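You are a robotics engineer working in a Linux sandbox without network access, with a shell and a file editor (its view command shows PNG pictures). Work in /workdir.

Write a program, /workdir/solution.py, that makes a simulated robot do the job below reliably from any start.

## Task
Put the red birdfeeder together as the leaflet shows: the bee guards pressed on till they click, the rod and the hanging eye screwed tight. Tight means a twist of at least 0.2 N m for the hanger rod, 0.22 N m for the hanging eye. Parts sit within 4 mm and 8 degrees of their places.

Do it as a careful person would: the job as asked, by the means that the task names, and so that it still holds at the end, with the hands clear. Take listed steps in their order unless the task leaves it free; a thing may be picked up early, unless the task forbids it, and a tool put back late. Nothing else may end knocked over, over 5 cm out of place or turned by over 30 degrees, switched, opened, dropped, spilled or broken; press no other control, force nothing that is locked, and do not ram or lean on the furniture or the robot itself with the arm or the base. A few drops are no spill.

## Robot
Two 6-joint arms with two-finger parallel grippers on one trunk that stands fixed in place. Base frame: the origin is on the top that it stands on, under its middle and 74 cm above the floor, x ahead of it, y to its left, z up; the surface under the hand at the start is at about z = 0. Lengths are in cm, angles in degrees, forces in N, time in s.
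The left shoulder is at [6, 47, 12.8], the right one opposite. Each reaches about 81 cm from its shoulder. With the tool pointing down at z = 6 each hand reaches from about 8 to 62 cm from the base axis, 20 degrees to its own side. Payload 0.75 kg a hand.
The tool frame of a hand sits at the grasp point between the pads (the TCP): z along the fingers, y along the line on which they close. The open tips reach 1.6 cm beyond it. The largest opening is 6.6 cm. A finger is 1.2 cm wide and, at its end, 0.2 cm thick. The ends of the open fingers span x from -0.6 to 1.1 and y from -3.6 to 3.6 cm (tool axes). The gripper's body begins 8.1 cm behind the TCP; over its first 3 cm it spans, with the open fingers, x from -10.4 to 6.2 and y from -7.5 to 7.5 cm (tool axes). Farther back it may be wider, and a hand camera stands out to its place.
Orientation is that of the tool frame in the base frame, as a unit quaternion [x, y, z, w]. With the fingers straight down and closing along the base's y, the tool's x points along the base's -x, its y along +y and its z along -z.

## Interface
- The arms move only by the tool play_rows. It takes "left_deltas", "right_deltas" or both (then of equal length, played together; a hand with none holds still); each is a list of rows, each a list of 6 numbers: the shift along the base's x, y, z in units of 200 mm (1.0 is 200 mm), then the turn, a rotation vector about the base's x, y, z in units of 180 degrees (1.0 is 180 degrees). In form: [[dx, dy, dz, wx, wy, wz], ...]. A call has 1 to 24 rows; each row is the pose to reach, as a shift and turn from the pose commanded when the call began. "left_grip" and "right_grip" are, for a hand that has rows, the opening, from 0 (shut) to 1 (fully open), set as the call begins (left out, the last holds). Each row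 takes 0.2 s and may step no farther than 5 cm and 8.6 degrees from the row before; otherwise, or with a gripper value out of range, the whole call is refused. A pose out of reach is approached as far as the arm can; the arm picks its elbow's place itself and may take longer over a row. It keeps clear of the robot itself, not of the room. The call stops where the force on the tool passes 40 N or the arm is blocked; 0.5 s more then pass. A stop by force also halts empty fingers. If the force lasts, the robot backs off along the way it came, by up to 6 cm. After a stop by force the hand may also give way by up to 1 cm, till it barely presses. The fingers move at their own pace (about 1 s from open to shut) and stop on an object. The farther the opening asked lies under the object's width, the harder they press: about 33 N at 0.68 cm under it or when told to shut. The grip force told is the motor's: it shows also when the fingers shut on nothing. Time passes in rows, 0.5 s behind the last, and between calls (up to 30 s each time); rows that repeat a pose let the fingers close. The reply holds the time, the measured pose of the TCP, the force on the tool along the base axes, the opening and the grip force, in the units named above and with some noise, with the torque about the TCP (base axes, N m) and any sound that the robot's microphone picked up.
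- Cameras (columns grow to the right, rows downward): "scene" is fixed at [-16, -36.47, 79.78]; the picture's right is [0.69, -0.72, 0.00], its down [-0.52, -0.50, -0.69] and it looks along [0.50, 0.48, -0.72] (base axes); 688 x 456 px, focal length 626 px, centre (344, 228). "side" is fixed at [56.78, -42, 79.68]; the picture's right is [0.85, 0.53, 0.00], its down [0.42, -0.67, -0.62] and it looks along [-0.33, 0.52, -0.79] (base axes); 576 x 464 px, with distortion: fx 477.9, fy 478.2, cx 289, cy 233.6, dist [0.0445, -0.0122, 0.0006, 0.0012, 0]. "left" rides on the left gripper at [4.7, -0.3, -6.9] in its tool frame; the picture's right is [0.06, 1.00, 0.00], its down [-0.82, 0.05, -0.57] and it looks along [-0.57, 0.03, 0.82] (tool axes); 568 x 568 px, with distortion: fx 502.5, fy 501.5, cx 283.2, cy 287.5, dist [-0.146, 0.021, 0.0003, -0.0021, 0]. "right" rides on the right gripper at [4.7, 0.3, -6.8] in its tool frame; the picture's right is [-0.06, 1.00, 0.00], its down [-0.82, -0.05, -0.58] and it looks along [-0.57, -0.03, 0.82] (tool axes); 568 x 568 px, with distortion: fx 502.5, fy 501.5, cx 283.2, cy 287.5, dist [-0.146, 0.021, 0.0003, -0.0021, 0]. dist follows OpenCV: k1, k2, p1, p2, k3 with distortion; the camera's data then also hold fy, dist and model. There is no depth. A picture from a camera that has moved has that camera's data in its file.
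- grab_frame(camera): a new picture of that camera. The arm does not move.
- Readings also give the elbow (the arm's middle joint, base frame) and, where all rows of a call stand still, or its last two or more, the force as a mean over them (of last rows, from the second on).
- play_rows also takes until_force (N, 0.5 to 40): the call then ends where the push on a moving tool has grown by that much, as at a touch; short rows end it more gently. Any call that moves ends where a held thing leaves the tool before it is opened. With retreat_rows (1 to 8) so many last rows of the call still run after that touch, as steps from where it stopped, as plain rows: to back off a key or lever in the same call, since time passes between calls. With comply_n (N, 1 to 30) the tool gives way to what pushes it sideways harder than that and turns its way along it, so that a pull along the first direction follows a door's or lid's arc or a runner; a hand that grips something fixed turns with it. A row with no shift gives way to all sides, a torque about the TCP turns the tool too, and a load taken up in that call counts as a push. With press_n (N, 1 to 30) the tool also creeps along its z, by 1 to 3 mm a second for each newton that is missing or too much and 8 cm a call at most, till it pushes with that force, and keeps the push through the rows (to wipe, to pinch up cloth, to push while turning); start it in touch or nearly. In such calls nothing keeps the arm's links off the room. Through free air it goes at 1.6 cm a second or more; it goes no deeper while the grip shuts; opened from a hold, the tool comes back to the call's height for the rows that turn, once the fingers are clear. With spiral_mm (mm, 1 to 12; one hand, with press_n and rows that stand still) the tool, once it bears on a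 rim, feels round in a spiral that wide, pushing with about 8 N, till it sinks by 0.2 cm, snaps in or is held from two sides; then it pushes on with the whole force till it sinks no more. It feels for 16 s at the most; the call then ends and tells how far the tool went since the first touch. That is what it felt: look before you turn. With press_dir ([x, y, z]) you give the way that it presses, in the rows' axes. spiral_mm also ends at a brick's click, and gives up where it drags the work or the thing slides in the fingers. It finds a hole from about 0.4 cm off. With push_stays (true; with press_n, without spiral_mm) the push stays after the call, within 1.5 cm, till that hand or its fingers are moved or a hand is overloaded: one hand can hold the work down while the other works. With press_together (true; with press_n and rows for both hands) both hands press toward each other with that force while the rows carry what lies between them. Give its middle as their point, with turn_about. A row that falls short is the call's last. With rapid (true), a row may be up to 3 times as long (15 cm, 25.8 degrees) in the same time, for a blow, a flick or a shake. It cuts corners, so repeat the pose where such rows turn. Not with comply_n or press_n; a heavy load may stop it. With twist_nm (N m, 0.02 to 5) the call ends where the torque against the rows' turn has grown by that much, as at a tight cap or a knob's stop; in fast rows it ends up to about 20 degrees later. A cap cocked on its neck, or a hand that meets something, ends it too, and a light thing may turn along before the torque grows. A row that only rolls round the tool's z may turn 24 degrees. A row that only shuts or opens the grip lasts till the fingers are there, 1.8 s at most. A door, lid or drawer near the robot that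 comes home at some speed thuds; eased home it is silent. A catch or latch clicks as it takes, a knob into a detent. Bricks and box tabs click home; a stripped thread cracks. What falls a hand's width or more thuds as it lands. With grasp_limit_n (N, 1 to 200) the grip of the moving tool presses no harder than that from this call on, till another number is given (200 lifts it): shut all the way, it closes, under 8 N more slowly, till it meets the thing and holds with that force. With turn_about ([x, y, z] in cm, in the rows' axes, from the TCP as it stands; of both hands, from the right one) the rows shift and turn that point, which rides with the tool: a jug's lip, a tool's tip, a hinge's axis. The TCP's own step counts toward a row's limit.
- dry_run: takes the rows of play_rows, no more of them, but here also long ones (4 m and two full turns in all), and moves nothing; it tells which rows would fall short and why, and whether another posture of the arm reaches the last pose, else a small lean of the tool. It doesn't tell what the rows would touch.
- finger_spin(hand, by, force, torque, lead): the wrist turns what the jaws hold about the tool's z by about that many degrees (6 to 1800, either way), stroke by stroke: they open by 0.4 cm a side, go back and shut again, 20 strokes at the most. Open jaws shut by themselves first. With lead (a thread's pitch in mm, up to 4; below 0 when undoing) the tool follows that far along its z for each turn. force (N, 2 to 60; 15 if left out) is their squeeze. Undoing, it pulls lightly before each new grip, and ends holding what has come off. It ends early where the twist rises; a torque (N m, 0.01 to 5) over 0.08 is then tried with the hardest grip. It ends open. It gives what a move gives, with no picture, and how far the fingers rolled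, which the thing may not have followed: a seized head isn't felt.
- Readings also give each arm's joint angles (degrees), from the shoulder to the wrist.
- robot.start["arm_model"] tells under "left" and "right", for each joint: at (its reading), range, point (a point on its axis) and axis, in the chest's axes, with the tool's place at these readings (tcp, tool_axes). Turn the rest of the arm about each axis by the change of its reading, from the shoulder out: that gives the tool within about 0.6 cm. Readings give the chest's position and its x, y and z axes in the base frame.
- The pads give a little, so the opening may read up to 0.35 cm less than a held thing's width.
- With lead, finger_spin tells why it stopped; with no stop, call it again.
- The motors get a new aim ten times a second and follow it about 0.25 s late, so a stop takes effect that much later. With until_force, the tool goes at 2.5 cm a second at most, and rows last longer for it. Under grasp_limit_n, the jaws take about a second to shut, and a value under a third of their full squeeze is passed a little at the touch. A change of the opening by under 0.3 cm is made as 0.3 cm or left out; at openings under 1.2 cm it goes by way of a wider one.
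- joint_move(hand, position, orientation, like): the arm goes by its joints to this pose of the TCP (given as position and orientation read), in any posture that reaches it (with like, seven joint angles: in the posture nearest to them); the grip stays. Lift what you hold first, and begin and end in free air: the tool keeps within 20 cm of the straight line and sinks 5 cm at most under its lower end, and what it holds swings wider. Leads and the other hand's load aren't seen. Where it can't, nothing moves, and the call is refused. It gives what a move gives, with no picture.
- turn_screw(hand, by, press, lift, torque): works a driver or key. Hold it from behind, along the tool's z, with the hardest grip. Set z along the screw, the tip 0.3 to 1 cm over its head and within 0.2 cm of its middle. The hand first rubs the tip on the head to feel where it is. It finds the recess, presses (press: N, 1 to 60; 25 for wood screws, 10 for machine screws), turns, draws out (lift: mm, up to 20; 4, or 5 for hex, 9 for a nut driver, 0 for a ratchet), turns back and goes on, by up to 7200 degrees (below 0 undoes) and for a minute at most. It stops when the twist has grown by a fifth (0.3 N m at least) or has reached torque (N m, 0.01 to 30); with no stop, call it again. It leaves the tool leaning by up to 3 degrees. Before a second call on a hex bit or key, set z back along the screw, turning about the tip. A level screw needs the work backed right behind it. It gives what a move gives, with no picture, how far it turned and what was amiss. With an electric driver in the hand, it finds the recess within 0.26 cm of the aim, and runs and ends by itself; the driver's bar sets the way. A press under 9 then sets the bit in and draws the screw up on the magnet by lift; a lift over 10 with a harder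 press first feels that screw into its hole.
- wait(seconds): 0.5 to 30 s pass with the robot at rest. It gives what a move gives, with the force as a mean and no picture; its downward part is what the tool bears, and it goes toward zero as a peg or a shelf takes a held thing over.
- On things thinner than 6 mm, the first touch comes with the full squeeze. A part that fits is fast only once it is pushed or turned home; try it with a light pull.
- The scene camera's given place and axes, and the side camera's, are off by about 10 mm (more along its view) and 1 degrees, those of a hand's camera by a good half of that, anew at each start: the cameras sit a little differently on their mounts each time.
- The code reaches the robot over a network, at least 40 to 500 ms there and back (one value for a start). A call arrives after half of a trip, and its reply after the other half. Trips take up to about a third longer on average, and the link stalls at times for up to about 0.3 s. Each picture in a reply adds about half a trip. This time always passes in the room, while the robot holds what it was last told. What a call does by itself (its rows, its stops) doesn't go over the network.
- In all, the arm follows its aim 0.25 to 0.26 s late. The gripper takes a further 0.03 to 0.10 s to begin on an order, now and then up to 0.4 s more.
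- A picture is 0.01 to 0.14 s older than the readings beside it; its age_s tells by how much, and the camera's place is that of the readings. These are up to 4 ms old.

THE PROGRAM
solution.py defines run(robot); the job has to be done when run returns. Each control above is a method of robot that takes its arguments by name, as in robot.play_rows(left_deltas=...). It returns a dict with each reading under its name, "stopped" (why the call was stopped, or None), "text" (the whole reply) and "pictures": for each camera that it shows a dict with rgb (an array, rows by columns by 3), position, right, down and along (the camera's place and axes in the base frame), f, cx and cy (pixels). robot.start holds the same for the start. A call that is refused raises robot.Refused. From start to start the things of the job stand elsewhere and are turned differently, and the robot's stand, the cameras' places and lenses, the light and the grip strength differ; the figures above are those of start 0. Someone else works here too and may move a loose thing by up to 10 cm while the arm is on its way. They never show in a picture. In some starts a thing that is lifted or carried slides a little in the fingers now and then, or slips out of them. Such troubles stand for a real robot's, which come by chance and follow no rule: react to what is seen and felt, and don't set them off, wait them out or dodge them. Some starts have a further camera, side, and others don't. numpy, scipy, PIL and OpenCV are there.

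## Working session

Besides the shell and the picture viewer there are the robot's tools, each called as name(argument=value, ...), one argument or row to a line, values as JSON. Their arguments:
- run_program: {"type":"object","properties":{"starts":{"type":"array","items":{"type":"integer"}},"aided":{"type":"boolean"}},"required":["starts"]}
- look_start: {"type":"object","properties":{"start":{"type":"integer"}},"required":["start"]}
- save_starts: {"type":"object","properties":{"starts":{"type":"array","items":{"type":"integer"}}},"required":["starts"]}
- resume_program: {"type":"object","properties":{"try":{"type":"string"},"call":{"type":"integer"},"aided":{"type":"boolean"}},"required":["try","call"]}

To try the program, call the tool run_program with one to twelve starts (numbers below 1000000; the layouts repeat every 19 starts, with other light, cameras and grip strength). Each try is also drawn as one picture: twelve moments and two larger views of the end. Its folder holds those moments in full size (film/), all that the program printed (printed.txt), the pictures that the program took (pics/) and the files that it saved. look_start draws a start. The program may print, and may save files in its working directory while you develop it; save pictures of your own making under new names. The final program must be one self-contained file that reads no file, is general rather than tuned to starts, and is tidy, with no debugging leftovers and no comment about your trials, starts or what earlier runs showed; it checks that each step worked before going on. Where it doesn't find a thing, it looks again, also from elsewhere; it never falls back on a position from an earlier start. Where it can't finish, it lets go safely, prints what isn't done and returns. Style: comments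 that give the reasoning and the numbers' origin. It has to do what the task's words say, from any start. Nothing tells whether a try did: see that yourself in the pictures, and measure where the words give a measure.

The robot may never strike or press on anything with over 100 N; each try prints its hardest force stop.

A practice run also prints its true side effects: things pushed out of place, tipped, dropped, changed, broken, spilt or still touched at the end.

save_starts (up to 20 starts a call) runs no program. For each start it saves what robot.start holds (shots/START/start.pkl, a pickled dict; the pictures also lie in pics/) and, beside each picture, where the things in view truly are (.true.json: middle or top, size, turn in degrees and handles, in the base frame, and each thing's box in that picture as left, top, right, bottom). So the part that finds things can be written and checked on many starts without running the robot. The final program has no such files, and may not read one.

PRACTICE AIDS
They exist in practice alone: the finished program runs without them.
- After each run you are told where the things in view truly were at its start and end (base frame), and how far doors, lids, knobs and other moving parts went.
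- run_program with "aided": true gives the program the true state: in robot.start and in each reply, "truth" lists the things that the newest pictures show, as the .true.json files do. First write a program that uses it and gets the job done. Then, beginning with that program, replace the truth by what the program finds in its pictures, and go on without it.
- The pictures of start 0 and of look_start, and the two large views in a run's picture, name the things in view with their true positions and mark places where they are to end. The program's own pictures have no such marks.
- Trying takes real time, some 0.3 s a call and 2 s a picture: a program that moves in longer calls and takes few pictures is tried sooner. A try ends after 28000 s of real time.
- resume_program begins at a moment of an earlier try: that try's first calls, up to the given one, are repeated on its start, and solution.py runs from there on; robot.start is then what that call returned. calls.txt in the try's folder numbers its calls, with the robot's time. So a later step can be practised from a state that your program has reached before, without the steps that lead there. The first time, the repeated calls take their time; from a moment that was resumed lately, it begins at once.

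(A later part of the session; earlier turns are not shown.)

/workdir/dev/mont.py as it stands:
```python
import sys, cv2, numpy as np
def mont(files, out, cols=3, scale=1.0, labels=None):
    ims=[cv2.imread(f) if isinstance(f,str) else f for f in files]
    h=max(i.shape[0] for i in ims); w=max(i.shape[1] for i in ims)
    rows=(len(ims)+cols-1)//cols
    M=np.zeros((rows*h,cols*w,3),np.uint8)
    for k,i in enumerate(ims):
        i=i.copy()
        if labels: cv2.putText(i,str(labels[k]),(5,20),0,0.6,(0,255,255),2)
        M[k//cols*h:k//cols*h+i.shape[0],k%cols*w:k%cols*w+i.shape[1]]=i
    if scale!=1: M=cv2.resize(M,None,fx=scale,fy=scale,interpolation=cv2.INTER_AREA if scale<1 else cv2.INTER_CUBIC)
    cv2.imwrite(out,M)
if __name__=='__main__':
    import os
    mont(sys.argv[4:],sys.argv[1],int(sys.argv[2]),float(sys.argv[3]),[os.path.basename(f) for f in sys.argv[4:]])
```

View /workdir/runs/003_start0/film.png

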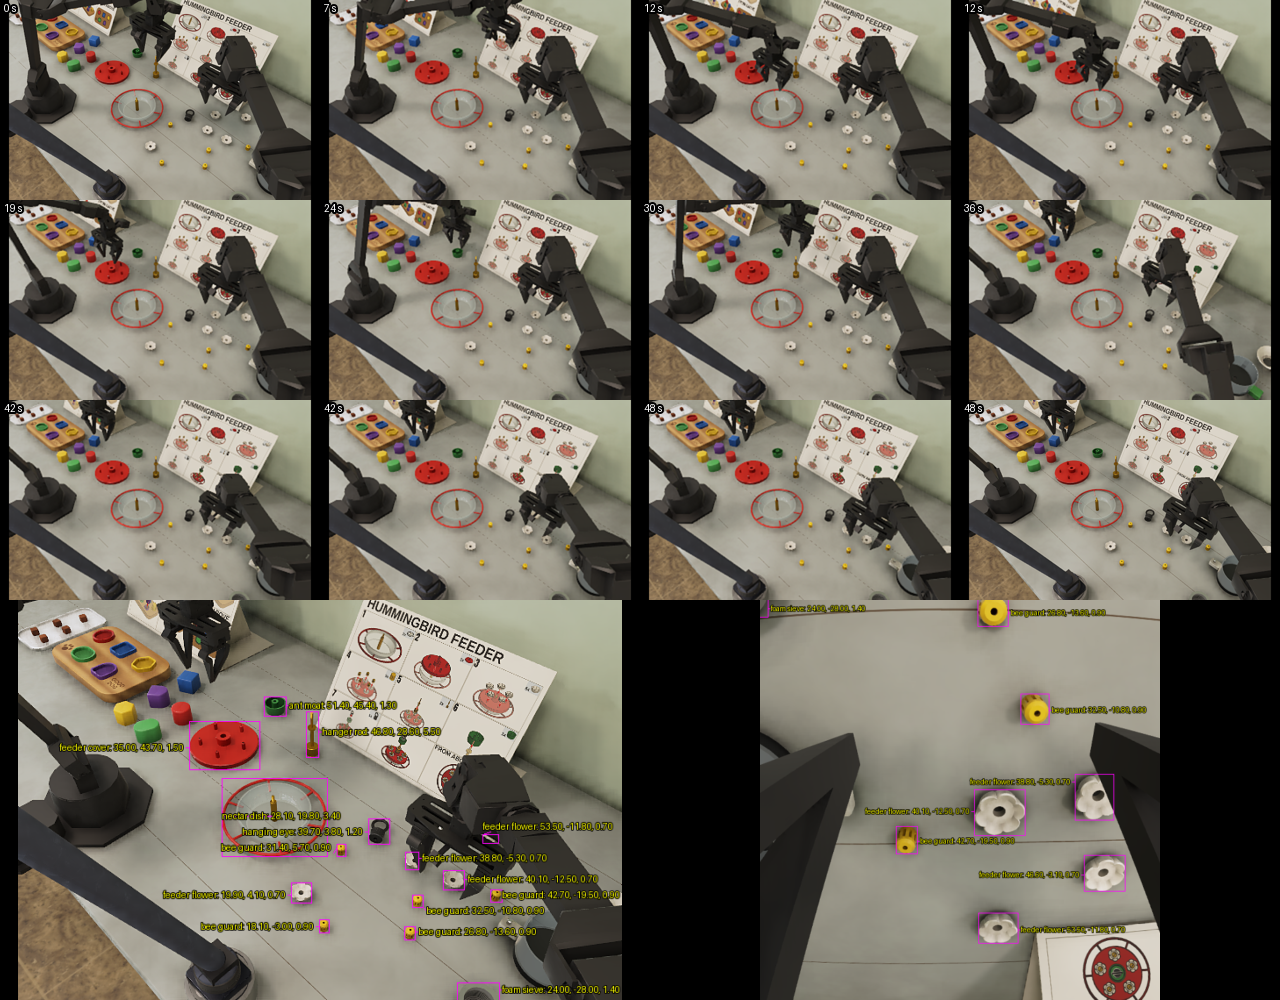

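```bash
cd /workdir; python3 - <<'E'
import sys; sys.path.insert(0,'dev')
from mont import *
P='runs/003_start0/pics/'
mont([cv2.rotate(cv2.imread(P+f),cv2.ROTATE_180) for f in ['003_left.png','005_left.png','008_left.png']],'dev/out/a.png',3,1.2)
mont([cv2.imread(P+f) for f in ['013_left.png','018_left.png','023_left.png','028_left.png','034_right.png','039_right.png']],'dev/out/b.png',3,1.2)
E
```

```text
(no output)
```

View /workdir/dev/out/a.png

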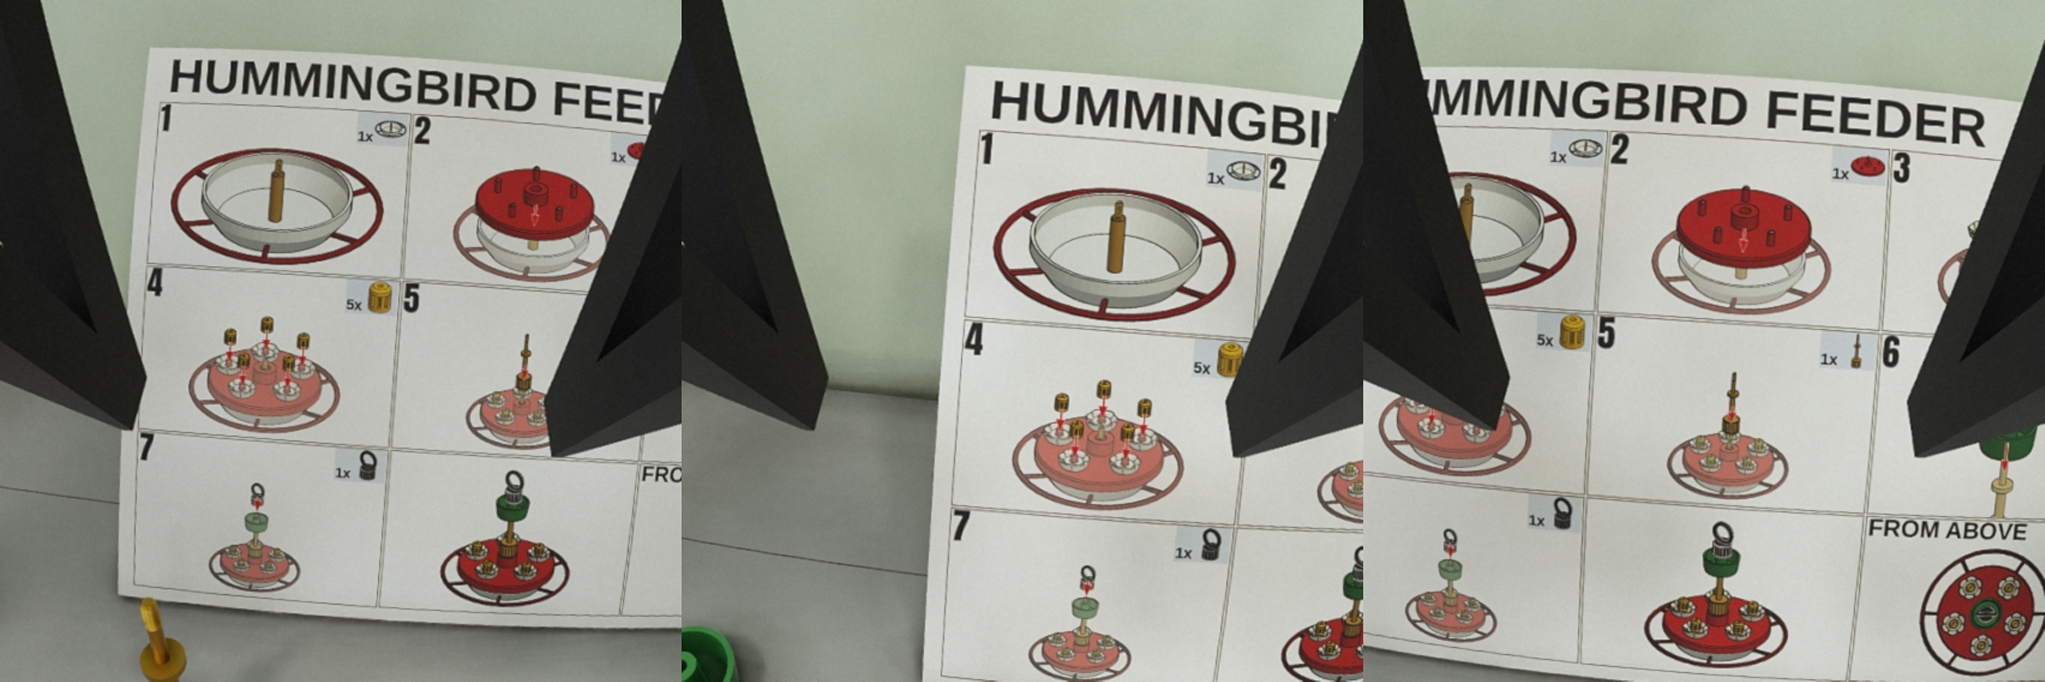

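View /workdir/dev/out/b.png

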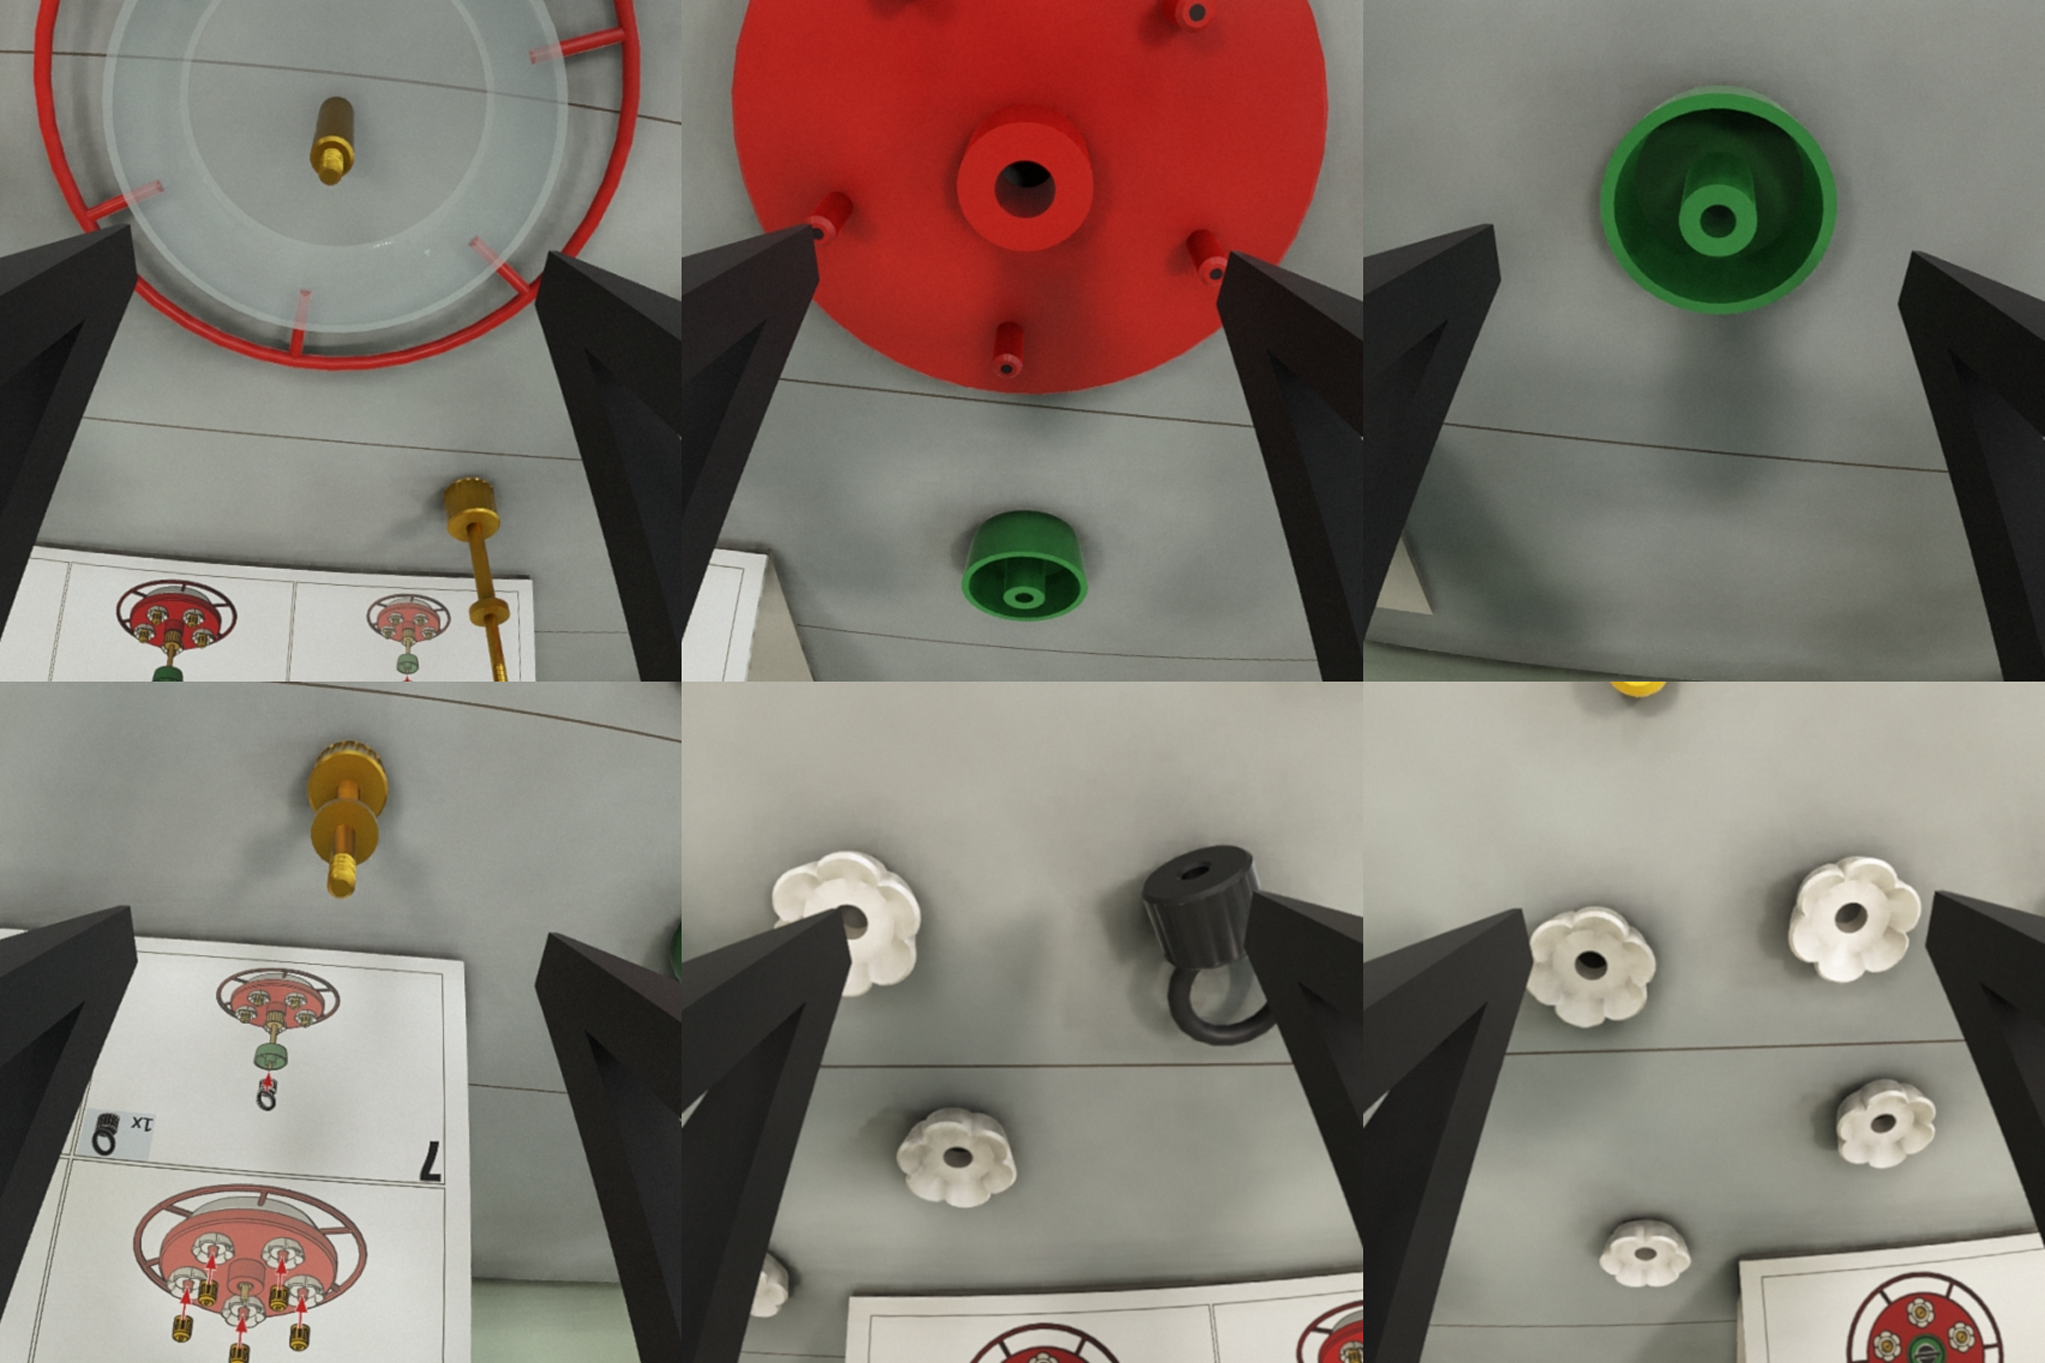

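```bash
cd /workdir
cat > dev/kin.py <<'E'
import numpy as np
from scipy.spatial.transform import Rotation as Rot
IDX=[0,1,3,4,5,6]
def rod(w):
    th=np.linalg.norm(w)
    K=np.array([[0,-w[2],w[1]],[w[2],0,-w[0]],[-w[1],w[0],0]])
    if th<1e-9: return np.eye(3)+K
    return np.eye(3)+np.sin(th)/th*K+(1-np.cos(th))/th**2*K@K
class Kin:
    def __init__(s,start,side):
        m=start['arm_model'][side]
        s.at=np.array(m['at'])[IDX]; s.pt=np.array(m['point'])[IDX]+[0,0,12.8]; s.ax=np.array(m['axis'])[IDX]
        s.ax/=np.linalg.norm(s.ax,axis=1)[:,None]
        s.tcp=np.array(m['tcp'])+[0,0,12.8]; s.R=Rot.from_matrix(np.array(m['tool_axes']).T).as_matrix()
        s.rng=np.array(m['range'])[IDX]
    def fk(s,q,full=False):
        R=np.eye(3); t=np.zeros(3); P=[];A=[]
        for i in range(6):
            P.append(R@s.pt[i]+t); A.append(R@s.ax[i])
            Ri=rod(s.ax[i]*np.radians(q[i]-s.at[i]))
            t=t+R@(s.pt[i]-Ri@s.pt[i]); R=R@Ri
        if full: return R@s.tcp+t,R@s.R,np.array(P),np.array(A)
        return R@s.tcp+t,R@s.R
    def jac(s,q):
        p,R,P,A=s.fk(q,True)
        return np.vstack([np.cross(A,p-P).T,A.T])*np.pi/180
    def ik(s,p,R,q):
        q=np.array(q,float)
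        for _ in range(30):
            p0,R0=s.fk(q)
            e=np.r_[p-p0,Rot.from_matrix(R@R0.T).as_rotvec()]
            if np.abs(e).max()<1e-6: break
            q+=np.clip(np.linalg.solve(s.jac(q),e),-15,15)
        return q
E
cat > solution.py <<'E'
import numpy as np, pickle, time
from scipy.spatial.transform import Rotation as Rot
DOWN=Rot.from_quat([0,1,0,0])
LOG=[]
class Arm:
    def __init__(s,robot,side):
        s.r=robot; s.side=side; s.last=robot.start
        s.p=np.array(robot.start[side+'_position'],float); s.R=Rot.from_quat(robot.start[side+'_orientation'])
    def rows(s,poses,tag='',grip=None,**kw):
        rows=[list((np.array(p)-s.p)/20)+list((R*s.R.inv()).as_rotvec(degrees=True)/180) for p,R in poses]
        a={s.side+'_deltas':rows}
        if grip is not None: a[s.side+'_grip']=grip
        o=s.r.play_rows(**a,**kw); s.p=np.array(poses[-1][0],float); s.R=poses[-1][1]
        LOG.append((tag,s.side,s.p.copy(),s.R.as_matrix(),{k:v for k,v in o.items() if k not in('truth','pictures')}))
        return o
    def go(s,p,R=None,tag='',step=3.0,**kw):
        R=s.R if R is None else R
        p=np.array(p,float)
        d=p-s.p; w=(R*s.R.inv()).as_rotvec(degrees=True)
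        n=max(1,int(np.ceil(max(np.linalg.norm(d)/step,np.linalg.norm(w)/8))))
        return s.rows([(s.p+d*(k+1)/n,Rot.from_rotvec(w*(k+1)/n,degrees=True)*s.R) for k in range(n)],tag,**kw)
def run(robot):
    t0=time.time()
    L=Arm(robot,'left')
    c=np.array([33,17,14.])
    L.go(c,DOWN,'first')
    for k in range(3):
        o=robot.wait(seconds=1); LOG.append(('wait','left',L.p.copy(),L.R.as_matrix(),{k:v for k,v in o.items() if k not in('truth','pictures')}))
    for ax in range(3):
        for v in list(range(1,9))+list(range(7,-9,-1))+list(range(-7,1)):
            d=np.zeros(3); d[ax]=v*0.2
            L.go(c+d,DOWN,'step%d'%ax)
    rng=np.random.default_rng(0)
    for k in range(12):
        t=c+rng.uniform(-2,2,3)
        L.go(t,DOWN,'plain')
        ps=[]
        for j in range(12):
            a=1.2*(1-j/11)*(-1)**j
            ps.append((t+a*np.array([1,0.3,1]),DOWN))
        L.rows(ps,'dither')
    pickle.dump((robot.start['arm_model'],LOG),open('log.pkl','wb'))
    print(time.time()-t0)
E
```

```text
(no output)
```

run_program(
  starts=[0],
)

```text
start 0: the program ran to its end; ended at 152 s after 124 calls; force stops 0; side effects: none; picture: runs/004_start0/film.png
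truly, at the start (base frame, cm): nectar dish middle [28.1, 19.8, 3.4], turned -5.0 degrees; feeder cover middle [35.0, 43.7, 1.5], turned 90.0 degrees; feeder flower middle [19.9, 4.1, 0.7], turned -106.0 degrees; feeder flower middle [53.5, -11.8, 0.7], turned -121.0 degrees; feeder flower middle [40.1, -12.5, 0.7], turned -47.0 degrees; feeder flower middle [46.6, -3.1, 0.7], turned -19.0 degrees; feeder flower middle [38.8, -5.3, 0.7], turned -101.0 degrees; ant moat middle [51.4, 45.4, 1.3], turned 118.0 degrees; bee guard middle [31.4, 5.7, 0.9], turned -106.0 degrees; bee guard middle [18.1, -3.0, 0.9], turned -1.0 degrees; bee guard middle [26.8, -13.6, 0.9], turned -170.0 degrees; bee guard middle [42.7, -19.5, 0.9], turned 169.0 degrees; bee guard middle [32.5, -10.8, 0.9], turned -152.0 degrees; hanger rod middle [46.8, 28.6, 5.5], turned 54.0 degrees; hanging eye middle [39.7, 3.8, 1.2], turned 116.0 degrees; foam sieve middle [24.0, -28.0, 1.4], turned -90.0 degrees
truly, at the end (base frame, cm): nectar dish middle [28.1, 19.8, 3.4], turned -5.0 degrees; feeder cover middle [35.0, 43.7, 1.5], turned 90.0 degrees; feeder flower middle [19.9, 4.1, 0.7], turned -106.0 degrees; feeder flower middle [53.5, -11.8, 0.7], turned -121.0 degrees; feeder flower middle [40.1, -12.5, 0.7], turned -47.0 degrees; feeder flower middle [46.6, -3.1, 0.7], turned -19.0 degrees; feeder flower middle [38.8, -5.3, 0.7], turned -101.0 degrees; ant moat middle [51.4, 45.4, 1.3], turned 118.0 degrees; bee guard middle [31.4, 5.7, 0.9], turned -106.0 degrees; bee guard middle [18.1, -3.0, 0.9], turned -1.0 degrees; bee guard middle [26.8, -13.6, 0.9], turned -170.0 degrees; bee guard middle [42.7, -19.5, 0.9], turned 169.0 degrees; bee guard middle [32.5, -10.8, 0.9], turned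 -152.0 degrees; hanger rod middle [46.8, 28.6, 5.5], turned 54.0 degrees; hanging eye middle [39.7, 3.8, 1.2], turned 116.0 degrees; foam sieve middle [24.0, -28.0, 1.4], turned -90.0 degrees
301.59209752082825
```

```bash
cd /workdir; ls runs/004_start0; cat > dev/an1.py <<'E'
import pickle,sys,numpy as np
sys.path.insert(0,'dev')
from kin import *
np.set_printoptions(precision=2,suppress=True,linewidth=200)
am,LOG=pickle.load(open(sys.argv[1],'rb'))
K={s:Kin({'arm_model':am},s) for s in('left','right')}
for i,(tag,side,p,R,o) in enumerate(LOG):
    q=np.array(o[side+'_joint angles'])[IDX]
    qc=K[side].ik(p,R,q)
    pm=np.array(o[side+'_position'])
    pf,Rf=K[side].fk(q)
    print(i,tag,p,'err',pm-p,'dq',q-qc,'F',np.array(o[side+'_ft_force']),o['clock'])
E
python3 dev/an1.py runs/004_start0/log.pkl | awk 'NR<=36 || NR>68'
```

```text
calls.txt
film
film.png
log.pkl
pics
printed.txt
solution.py
0 first [33. 17. 14.] err [-0.35 -0.14  0.34] dq [ 0.39 -0.67  0.25  0.17 -0.12  0.55] F [ 0.1 -0.9 -0.1] 1.8
1 wait [33. 17. 14.] err [-0.34 -0.13  0.26] dq [ 0.39 -0.67  0.45  0.17 -0.22  0.55] F [ 0.8 -0.2  0.2] 3.6
2 wait [33. 17. 14.] err [-0.34 -0.12  0.24] dq [ 0.39 -0.67  0.45  0.17 -0.22  0.45] F [ 0.5 -0.6 -0.2] 5.4
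3 wait [33. 17. 14.] err [-0.35 -0.11  0.22] dq [ 0.39 -0.67  0.55  0.17 -0.32  0.45] F [-0.3 -0.3  0.4] 7.1
4 step0 [33.2 17.  14. ] err [-0.5   0.    0.22] dq [ 0.5  -0.91  0.89  0.17 -0.31  0.46] F [-1.6  1.3 -0.8] 8.1
5 step0 [33.4 17.  14. ] err [-0.54  0.12  0.13] dq [ 0.41 -1.06  1.13  0.17 -0.41  0.47] F [-2.6  2.7 -0.6] 9.1
6 step0 [33.6 17.  14. ] err [-0.59  0.22  0.06] dq [ 0.32 -1.11  1.38  0.17 -0.41  0.37] F [-2.   2.3 -1.3] 10.1
7 step0 [33.8 17.  14. ] err [-0.61  0.15  0.07] dq [ 0.42 -1.06  1.43  0.17 -0.51  0.48] F [-3.   3.  -0.3] 11.1
8 step0 [34. 17. 14.] err [-0.57  0.17  0.01] dq [ 0.33 -1.01  1.38  0.07 -0.51  0.39] F [-2.7  1.7 -1.7] 12.1
9 step0 [34.2 17.  14. ] err [-0.54  0.23  0.05] dq [ 0.33 -1.06  1.34  0.07 -0.41  0.39] F [-2.5  2.5 -1.4] 13.0
10 step0 [34.4 17.  14. ] err [-0.48  0.24  0.11] dq [ 0.23 -1.02  1.2   0.07 -0.32  0.29] F [-2.5  2.3 -0.9] 14.0
11 step0 [34.6 17.  14. ] err [-0.57  0.29  0.08] dq [ 0.24 -1.17  1.46  0.07 -0.43  0.29] F [-2.7  2.7 -1.7] 15.0
12 step0 [34.4 17.  14. ] err [-0.32  0.25  0.13] dq [ 0.03 -0.82  0.9   0.07 -0.22  0.09] F [-1.2 -0.5  0. ] 16.0
13 step0 [34.2 17.  14. ] err [-0.12  0.25  0.13] dq [-0.17 -0.56  0.54  0.07 -0.11 -0.11] F [-0.6 -0.8 -0.9] 17.0
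14 step0 [34. 17. 14.] err [ 0.    0.29 -0.05] dq [-0.37 -0.31  0.58  0.07 -0.21 -0.31] F [ 1.2 -2.3 -0.2] 17.9
15 step0 [33.8 17.  14. ] err [ 0.08  0.24 -0.1 ] dq [-0.38 -0.06  0.33  0.07 -0.11 -0.42] F [ 2.6 -2.9  1.2] 18.9
16 step0 [33.6 17.  14. ] err [ 0.13  0.22 -0.21] dq [-0.38  0.19  0.18  0.07 -0.11 -0.33] F [ 2.6 -3.1 -0.1] 19.9
17 step0 [33.4 17.  14. ] err [ 0.04  0.25 -0.27] dq [-0.39  0.14  0.33  0.07 -0.01 -0.33] F [ 2.9 -2.9 -0.8] 20.9
18 step0 [33.2 17.  14. ] err [ 0.01  0.21 -0.4 ] dq [-0.3   0.19  0.49  0.07 -0.21 -0.24] F [ 3.3 -2.3 -0.7] 21.9
19 step0 [33. 17. 14.] err [ 0.05  0.2  -0.32] dq [-0.31  0.23  0.35  0.07 -0.22 -0.25] F [ 3.3 -2.4  1. ] 22.9
20 step0 [32.8 17.  14. ] err [ 0.09  0.33 -0.34] dq [-0.42  0.08  0.61  0.07 -0.22 -0.46] F [ 3.1 -3.3  0.3] 23.9
21 step0 [32.6 17.  14. ] err [ 0.11  0.32 -0.34] dq [-0.43  0.12  0.47  0.07 -0.33 -0.48] F [ 3.5 -2.2 -0.2] 24.9
22 step0 [32.4 17.  14. ] err [ 0.09  0.22 -0.29] dq [-0.35  0.16  0.34  0.07 -0.24 -0.39] F [ 2.8 -2.3  0.3] 25.9
23 step0 [32.2 17.  14. ] err [ 0.08  0.26 -0.3 ] dq [-0.36  0.1   0.41  0.07 -0.15 -0.41] F [ 2.2 -2.8  0. ] 26.8
24 step0 [32. 17. 14.] err [ 0.14  0.27 -0.31] dq [-0.48  0.24  0.28  0.07 -0.16 -0.42] F [ 2.5 -2.2 -0.1] 27.8
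25 step0 [31.8 17.  14. ] err [ 0.07  0.15 -0.4 ] dq [-0.3   0.38  0.36  0.07 -0.27 -0.24] F [ 2.1 -2.3  0. ] 28.8
26 step0 [31.6 17.  14. ] err [ 0.08  0.15 -0.32] dq [-0.22  0.22  0.34  0.07 -0.29 -0.26] F [ 2.6 -2.5  0.4] 29.8
27 step0 [31.4 17.  14. ] err [ 0.1   0.25 -0.31] dq [-0.44  0.15  0.42  0.07 -0.2  -0.38] F [ 2.5 -1.8 -0.1] 30.8
28 step0 [31.6 17.  14. ] err [-0.11  0.26 -0.31] dq [-0.22 -0.08  0.74  0.07 -0.29 -0.16] F [ 1.3 -0.9 -0.2] 31.8
29 step0 [31.8 17.  14. ] err [-0.35  0.3  -0.29] dq [-0.   -0.42  1.06  0.07 -0.17  0.06] F [-1.2  0.3 -1.7] 32.7
30 step0 [32. 17. 14.] err [-0.44  0.22 -0.12] dq [ 0.22 -0.66  1.08  0.07 -0.26  0.28] F [-1.8  2.6 -0.1] 33.7
31 step0 [32.2 17.  14. ] err [-0.47  0.17  0.02] dq [ 0.34 -0.9   1.11  0.07 -0.35  0.39] F [-3.   0.9 -1.2] 34.7
32 step0 [32.4 17.  14. ] err [-0.45  0.23  0.01] dq [ 0.25 -0.94  1.24  0.07 -0.44  0.31] F [-1.8  2.  -0.9] 35.7
33 step0 [32.6 17.  14. ] err [-0.44  0.23  0.08] dq [ 0.27 -0.98  1.17  0.07 -0.33  0.22] F [-2.2  0.7 -0.9] 36.7
34 step0 [32.8 17.  14. ] err [-0.5   0.26  0.1 ] dq [ 0.18 -1.12  1.31  0.07 -0.42  0.24] F [-1.2  1.6 -0.3] 37.6
35 step0 [33. 17. 14.] err [-0.54  0.33  0.07] dq [ 0.29 -1.17  1.45  0.07 -0.42  0.25] F [-3.1  1.2 -0.8] 38.6
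68 step2 [33.  17.  14.2] err [-0.23  0.03 -0.45] dq [ 0.19  0.12  0.72  0.07 -0.38  0.25] F [ 1.4 -1.9 -0.5] 71.1
69 step2 [33.  17.  14.4] err [-0.3   0.15 -0.52] dq [ 0.19  0.01  0.99  0.07 -0.43  0.15] F [ 1.6 -1.6  0. ] 72.1
70 step2 [33.  17.  14.6] err [-0.39  0.25 -0.62] dq [ 0.19 -0.    1.26  0.07 -0.49  0.15] F [ 0.  -0.6 -1.4] 73.1
71 step2 [33.  17.  14.8] err [-0.4   0.27 -0.7 ] dq [ 0.09  0.08  1.34  0.07 -0.45  0.15] F [ 0.1 -1.  -1. ] 74.1
72 step2 [33. 17. 15.] err [-0.4   0.29 -0.73] dq [ 0.09  0.06  1.32  0.07 -0.41  0.15] F [ 0.3 -0.1 -1.3] 75.1
73 step2 [33.  17.  15.2] err [-0.41  0.31 -0.72] dq [ 0.09  0.04  1.4   0.07 -0.38  0.15] F [ 0.6 -0.5 -1. ] 76.1
74 step2 [33.  17.  15.4] err [-0.36  0.26 -0.64] dq [ 0.09  0.12  1.18  0.07 -0.34  0.15] F [-0.1 -0.8 -1. ] 77.0
75 step2 [33.  17.  15.6] err [-0.35  0.26 -0.58] dq [ 0.09  0.09  0.97  0.07 -0.1   0.15] F [-0.1 -0.8 -1.7] 78.0
76 step2 [33.  17.  15.4] err [-0.3   0.21 -0.35] dq [0.09 0.02 0.68 0.07 0.06 0.15] F [ 0.2 -0.3 -0.9] 79.0
77 step2 [33.  17.  15.2] err [-0.21  0.12 -0.15] dq [ 0.09 -0.06  0.4   0.07  0.12  0.15] F [ 1.7 -2.5  0.3] 80.0
78 step2 [33. 17. 15.] err [-0.22  0.1  -0.16] dq [ 0.09 -0.14  0.52  0.07 -0.11  0.15] F [ 2.4 -2.8  0. ] 81.0
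79 step2 [33.  17.  14.8] err [-0.22  0.1  -0.11] dq [ 0.09 -0.32  0.64  0.07 -0.15  0.15] F [ 0.5 -2.2  0.9] 82.0
80 step2 [33.  17.  14.6] err [-0.22  0.11 -0.01] dq [ 0.09 -0.4   0.56  0.07 -0.09  0.15] F [ 2.6 -2.7  0.3] 83.0
81 step2 [33.  17.  14.4] err [-0.23  0.13  0.07] dq [ 0.09 -0.49  0.49  0.07 -0.03  0.15] F [ 1.8 -0.9  0.2] 83.9
82 step2 [33.  17.  14.2] err [-0.24  0.11  0.1 ] dq [ 0.09 -0.58  0.52  0.07 -0.08  0.15] F [ 1.9 -1.6  0.4] 84.9
83 step2 [33. 17. 14.] err [-0.24  0.13  0.15] dq [ 0.09 -0.67  0.65  0.07 -0.12  0.15] F [ 2.5 -1.5  0.9] 85.9
84 step2 [33.  17.  13.8] err [-0.17  0.09  0.33] dq [ 0.09 -0.76  0.38  0.07 -0.16  0.15] F [ 0.2 -0.7  1. ] 86.9
85 step2 [33.  17.  13.6] err [-0.18  0.08  0.33] dq [ 0.09 -0.86  0.52  0.07 -0.2   0.15] F [ 0.3 -0.7  0.8] 87.9
86 step2 [33.  17.  13.4] err [-0.21  0.12  0.36] dq [ 0.09 -0.95  0.56  0.07 -0.14  0.15] F [ 0.6 -0.8  0.7] 88.9
87 step2 [33.  17.  13.2] err [-0.17  0.08  0.53] dq [ 0.09 -1.05  0.4   0.07 -0.09  0.15] F [-0.4  0.2  0.9] 89.8
88 step2 [33. 17. 13.] err [-0.2   0.1   0.51] dq [ 0.09 -1.15  0.55  0.07 -0.13  0.15] F [-0.3 -0.7  1.3] 90.8
89 step2 [33.  17.  12.8] err [-0.22  0.12  0.49] dq [ 0.09 -1.16  0.6   0.07 -0.28  0.15] F [-0.5 -0.1  1.7] 91.8
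90 step2 [33.  17.  12.6] err [-0.15  0.03  0.51] dq [ 0.09 -0.96  0.35  0.07 -0.22  0.15] F [ 0.4 -0.2  0.3] 92.8
91 step2 [33.  17.  12.4] err [-0.16  0.06  0.51] dq [ 0.09 -1.07  0.4   0.07 -0.16  0.15] F [ 0.4 -0.8  1.6] 93.8
92 step2 [33.  17.  12.6] err [-0.19  0.11  0.29] dq [ 0.09 -0.96  0.65  0.07 -0.42  0.15] F [-0.6  0.   0.1] 94.8
93 step2 [33.  17.  12.8] err [-0.22  0.13  0.09] dq [ 0.09 -0.86  1.    0.07 -0.68  0.15] F [ 0.7 -0.4  0.6] 95.8
94 step2 [33. 17. 13.] err [-0.29  0.23 -0.1 ] dq [ 0.09 -0.65  1.25  0.07 -0.73  0.15] F [ 0.5 -0.8 -0.3] 96.7
95 step2 [33.  17.  13.2] err [-0.37  0.32 -0.26] dq [ 0.09 -0.65  1.3   0.07 -0.39  0.15] F [-1.2  0.9 -0.6] 97.7
96 step2 [33.  17.  13.4] err [-0.41  0.37 -0.35] dq [ 0.09 -0.55  1.46  0.07 -0.44  0.15] F [-1.2  1.3 -1.9] 98.7
97 step2 [33.  17.  13.6] err [-0.39  0.33 -0.34] dq [ 0.09 -0.46  1.32  0.07 -0.4   0.15] F [-1.1  0.7 -1.4] 99.7
98 step2 [33.  17.  13.8] err [-0.34  0.28 -0.39] dq [ 0.09 -0.36  1.18  0.07 -0.46  0.15] F [-0.9  0.6 -1.3] 100.7
99 step2 [33. 17. 14.] err [-0.37  0.32 -0.55] dq [ 0.09 -0.27  1.45  0.07 -0.62  0.05] F [-1.1  0.7 -2.6] 101.7
100 plain [33.55 16.08 12.16] err [-0.28  0.52  0.06] dq [-0.2  -1.    1.41  0.07 -0.35 -0.24] F [-2.3  2.4 -1.1] 102.6
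101 dither [33.55 16.08 12.16] err [-0.24  0.4  -0.14] dq [-0.2  -0.6   1.11  0.07 -0.25 -0.14] F [-1.3  0.7 -0.5] 105.8
102 plain [31.07 18.25 15.65] err [ 0.39 -0.   -0.16] dq [-0.51  0.61 -0.44  0.07 -0.11 -0.45] F [ 3.2 -2.1  0.3] 107.0
103 dither [31.07 18.25 15.65] err [-0.2   0.2  -0.43] dq [-0.01  0.01  0.86  0.07 -0.41  0.05] F [ 1.1 -2.  -0.9] 110.2
104 plain [33.43 17.92 14.17] err [-0.63  0.46  0.15] dq [ 0.23 -1.48  1.71  0.07 -0.16  0.38] F [-2.2  0.8 -0.8] 111.2
105 dither [33.43 17.92 14.17] err [-0.25  0.22  0.06] dq [ 0.03 -0.68  0.81  0.07 -0.26 -0.02] F [-1.3 -0.5 -0.2] 114.4
106 plain [34.74 18.26 12.01] err [-0.1   0.15  0.52] dq [-0.09 -0.99  0.44  0.07 -0.09  0.07] F [-0.6 -0.6  1. ] 115.4
107 dither [34.74 18.26 12.01] err [-0.33  0.16  0.09] dq [ 0.11 -0.69  0.84  0.07 -0.29  0.17] F [ 0.4 -0.8  0.8] 118.5
108 plain [34.43 15.13 14.92] err [-0.32  0.41 -0.05] dq [-0.06 -1.07  1.62  0.07 -0.68 -0.2 ] F [-2.1  2.5 -1.5] 119.7
109 dither [34.43 15.13 14.92] err [-0.28  0.3  -0.45] dq [ 0.04 -0.27  1.22  0.07 -0.48 -0.  ] F [-0.9 -0.1 -1.3] 122.9
110 plain [31.7  18.45 14.17] err [-0.11 -0.    0.  ] dq [ 0.1   0.06 -0.04  0.07  0.25  0.16] F [ 2.3 -2.   1.5] 124.1
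111 dither [31.7  18.45 14.17] err [-0.08  0.22 -0.26] dq [-0.1  -0.14  0.66  0.07 -0.35 -0.14] F [ 1.6 -1.1 -0.2] 127.3
112 plain [32.2  16.69 12.11] err [-0.23  0.67  0.08] dq [-0.46 -1.1   1.4   0.07 -0.24 -0.5 ] F [-2.2  1.6 -0.5] 128.3
113 dither [32.2  16.69 12.11] err [-0.13  0.31  0.24] dq [-0.16 -0.9   0.7   0.07 -0.14 -0.1 ] F [ 1.  -1.4  1.1] 131.4
114 plain [31.5  17.68 14.59] err [-0.26  0.24 -0.43] dq [ 0.02 -0.05  0.99  0.07 -0.29  0.07] F [ 0.5 -0.1 -0.6] 132.4
115 dither [31.5  17.68 14.59] err [-0.11  0.23 -0.15] dq [-0.18 -0.15  0.49  0.07  0.01 -0.13] F [ 0.5 -1.3 -1.2] 135.6
116 plain [33.46 16.53 15.99] err [-0.67  0.26  0.  ] dq [ 0.44 -1.3   1.73  0.07 -0.67  0.49] F [-2.2  2.6 -1.4] 136.6
117 dither [33.46 16.53 15.99] err [-0.2   0.34  0.04] dq [-0.16 -0.7   0.93  0.07 -0.17 -0.11] F [-2.2  2.  -0.8] 139.8
118 plain [34.92 17.74 14.6 ] err [-0.11 -0.05  0.5 ] dq [ 0.17 -0.75  0.08  0.07 -0.07  0.43] F [-0.5  0.   1.2] 140.8
119 dither [34.92 17.74 14.6 ] err [-0.18  0.24 -0.08] dq [-0.03 -0.55  0.88  0.07 -0.37 -0.07] F [-0.7  0.2  0.1] 144.0
120 plain [33.75 16.56 12.54] err [0.07 0.3  0.51] dq [-0.44 -1.01  0.41  0.07 -0.14 -0.48] F [-0.3  0.   1.7] 145.0
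121 dither [33.75 16.56 12.54] err [-0.2   0.29  0.03] dq [-0.04 -0.71  0.91  0.07 -0.24 -0.08] F [ 1.  -0.7  0.9] 148.2
122 plain [33.89 17.1  13.24] err [-0.31  0.19 -0.55] dq [ 0.11  0.11  0.99  0.07 -0.35  0.17] F [ 1.6 -1.  -1.5] 149.1
123 dither [33.89 17.1  13.24] err [-0.24  0.33 -0.4 ] dq [-0.09 -0.09  0.89  0.07 -0.15 -0.03] F [ 1.4 -1.5 -0.8] 152.3
```

```bash
cd /workdir
cat > solution.py <<'E'
import numpy as np, pickle, time
from scipy.spatial.transform import Rotation as Rot
DOWN=Rot.from_quat([0,1,0,0])
LOG=[]
def E(a,d): return Rot.from_euler(a,d,degrees=True)
class Arm:
    def __init__(s,robot,side):
        s.r=robot; s.side=side; s.last=robot.start
        s.p=np.array(robot.start[side+'_position'],float); s.R=Rot.from_quat(robot.start[side+'_orientation'])
    def rows(s,poses,grip=None,**kw):
        rows=[list((np.array(p)-s.p)/20)+list((R*s.R.inv()).as_rotvec(degrees=True)/180) for p,R in poses]
        a={s.side+'_deltas':rows}
        if grip is not None: a[s.side+'_grip']=grip
        o=s.r.play_rows(**a,**kw); s.p=np.array(poses[-1][0],float); s.R=poses[-1][1]; s.last=o
        if o['stopped'] or np.linalg.norm(s.p-o[s.side+'_position'])>1.6: print('!!',s.p,o['text'])
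        return o
    def go(s,p,R=None,step=4.5,**kw):
        R=s.R if R is None else R
        p=np.array(p,float)
        d=p-s.p; w=(R*s.R.inv()).as_rotvec(degrees=True)
        n=max(1,int(np.ceil(max(np.linalg.norm(d)/step,np.linalg.norm(w)/8.3))))
        ps=[(s.p+d*(k+1)/n,Rot.from_rotvec(w*(k+1)/n,degrees=True)*s.R) for k in range(n)]
        return s.rows(ps+ps[-1:],**kw)
    def snap(s,tag=''):
        t=time.time()
        o=s.r.grab_frame(camera=s.side)
        LOG.append(dict(tag=tag,side=s.side,pic=o['pictures'][s.side],read={k:v for k,v in s.last.items() if k not in('truth','pictures')},truth=o['truth']))
        print('snap',time.time()-t)
def run(robot):
    t0=time.time()
    L=Arm(robot,'left'); R=Arm(robot,'right')
    L.go([28,45,25],DOWN)
    rng=np.random.default_rng(1)
    for A,sg in((R,-1),(L,1)):
        for g in (0.5,0,1):
            A.rows([(A.p,A.R)]*4,grip=g); A.snap('fing')
        sh=np.array([6,47*sg])
        k=0
        while k<22:
            tgt=np.array([rng.uniform(22,42),rng.uniform(-15,10) if sg<0 else rng.uniform(0,35),0])
            yaw=rng.uniform(-70,70)-sg*30; tilt=rng.uniform(0,32)
            Q=E('z',yaw)*E('y',tilt)*E('x',rng.uniform(-10,10))*DOWN
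            view=Q.apply([-0.57,0,0.82]); h=rng.uniform(23,33)
            p=tgt-view*h/abs(view[2])-Q.apply([4.7,0,-6.9])
            w=p-Q.apply([0,0,20])
            if np.linalg.norm(w-np.r_[sh,12.8])>58 or p[0]<16 or p[0]>42 or w[0]>42: continue
            A.go(p,Q); A.snap('view'); k+=1
        A.go([28,40*sg,25],DOWN)
    pickle.dump((robot.start,LOG),open('log.pkl','wb'))
    print(time.time()-t0)
E
```

```text
(no output)
```

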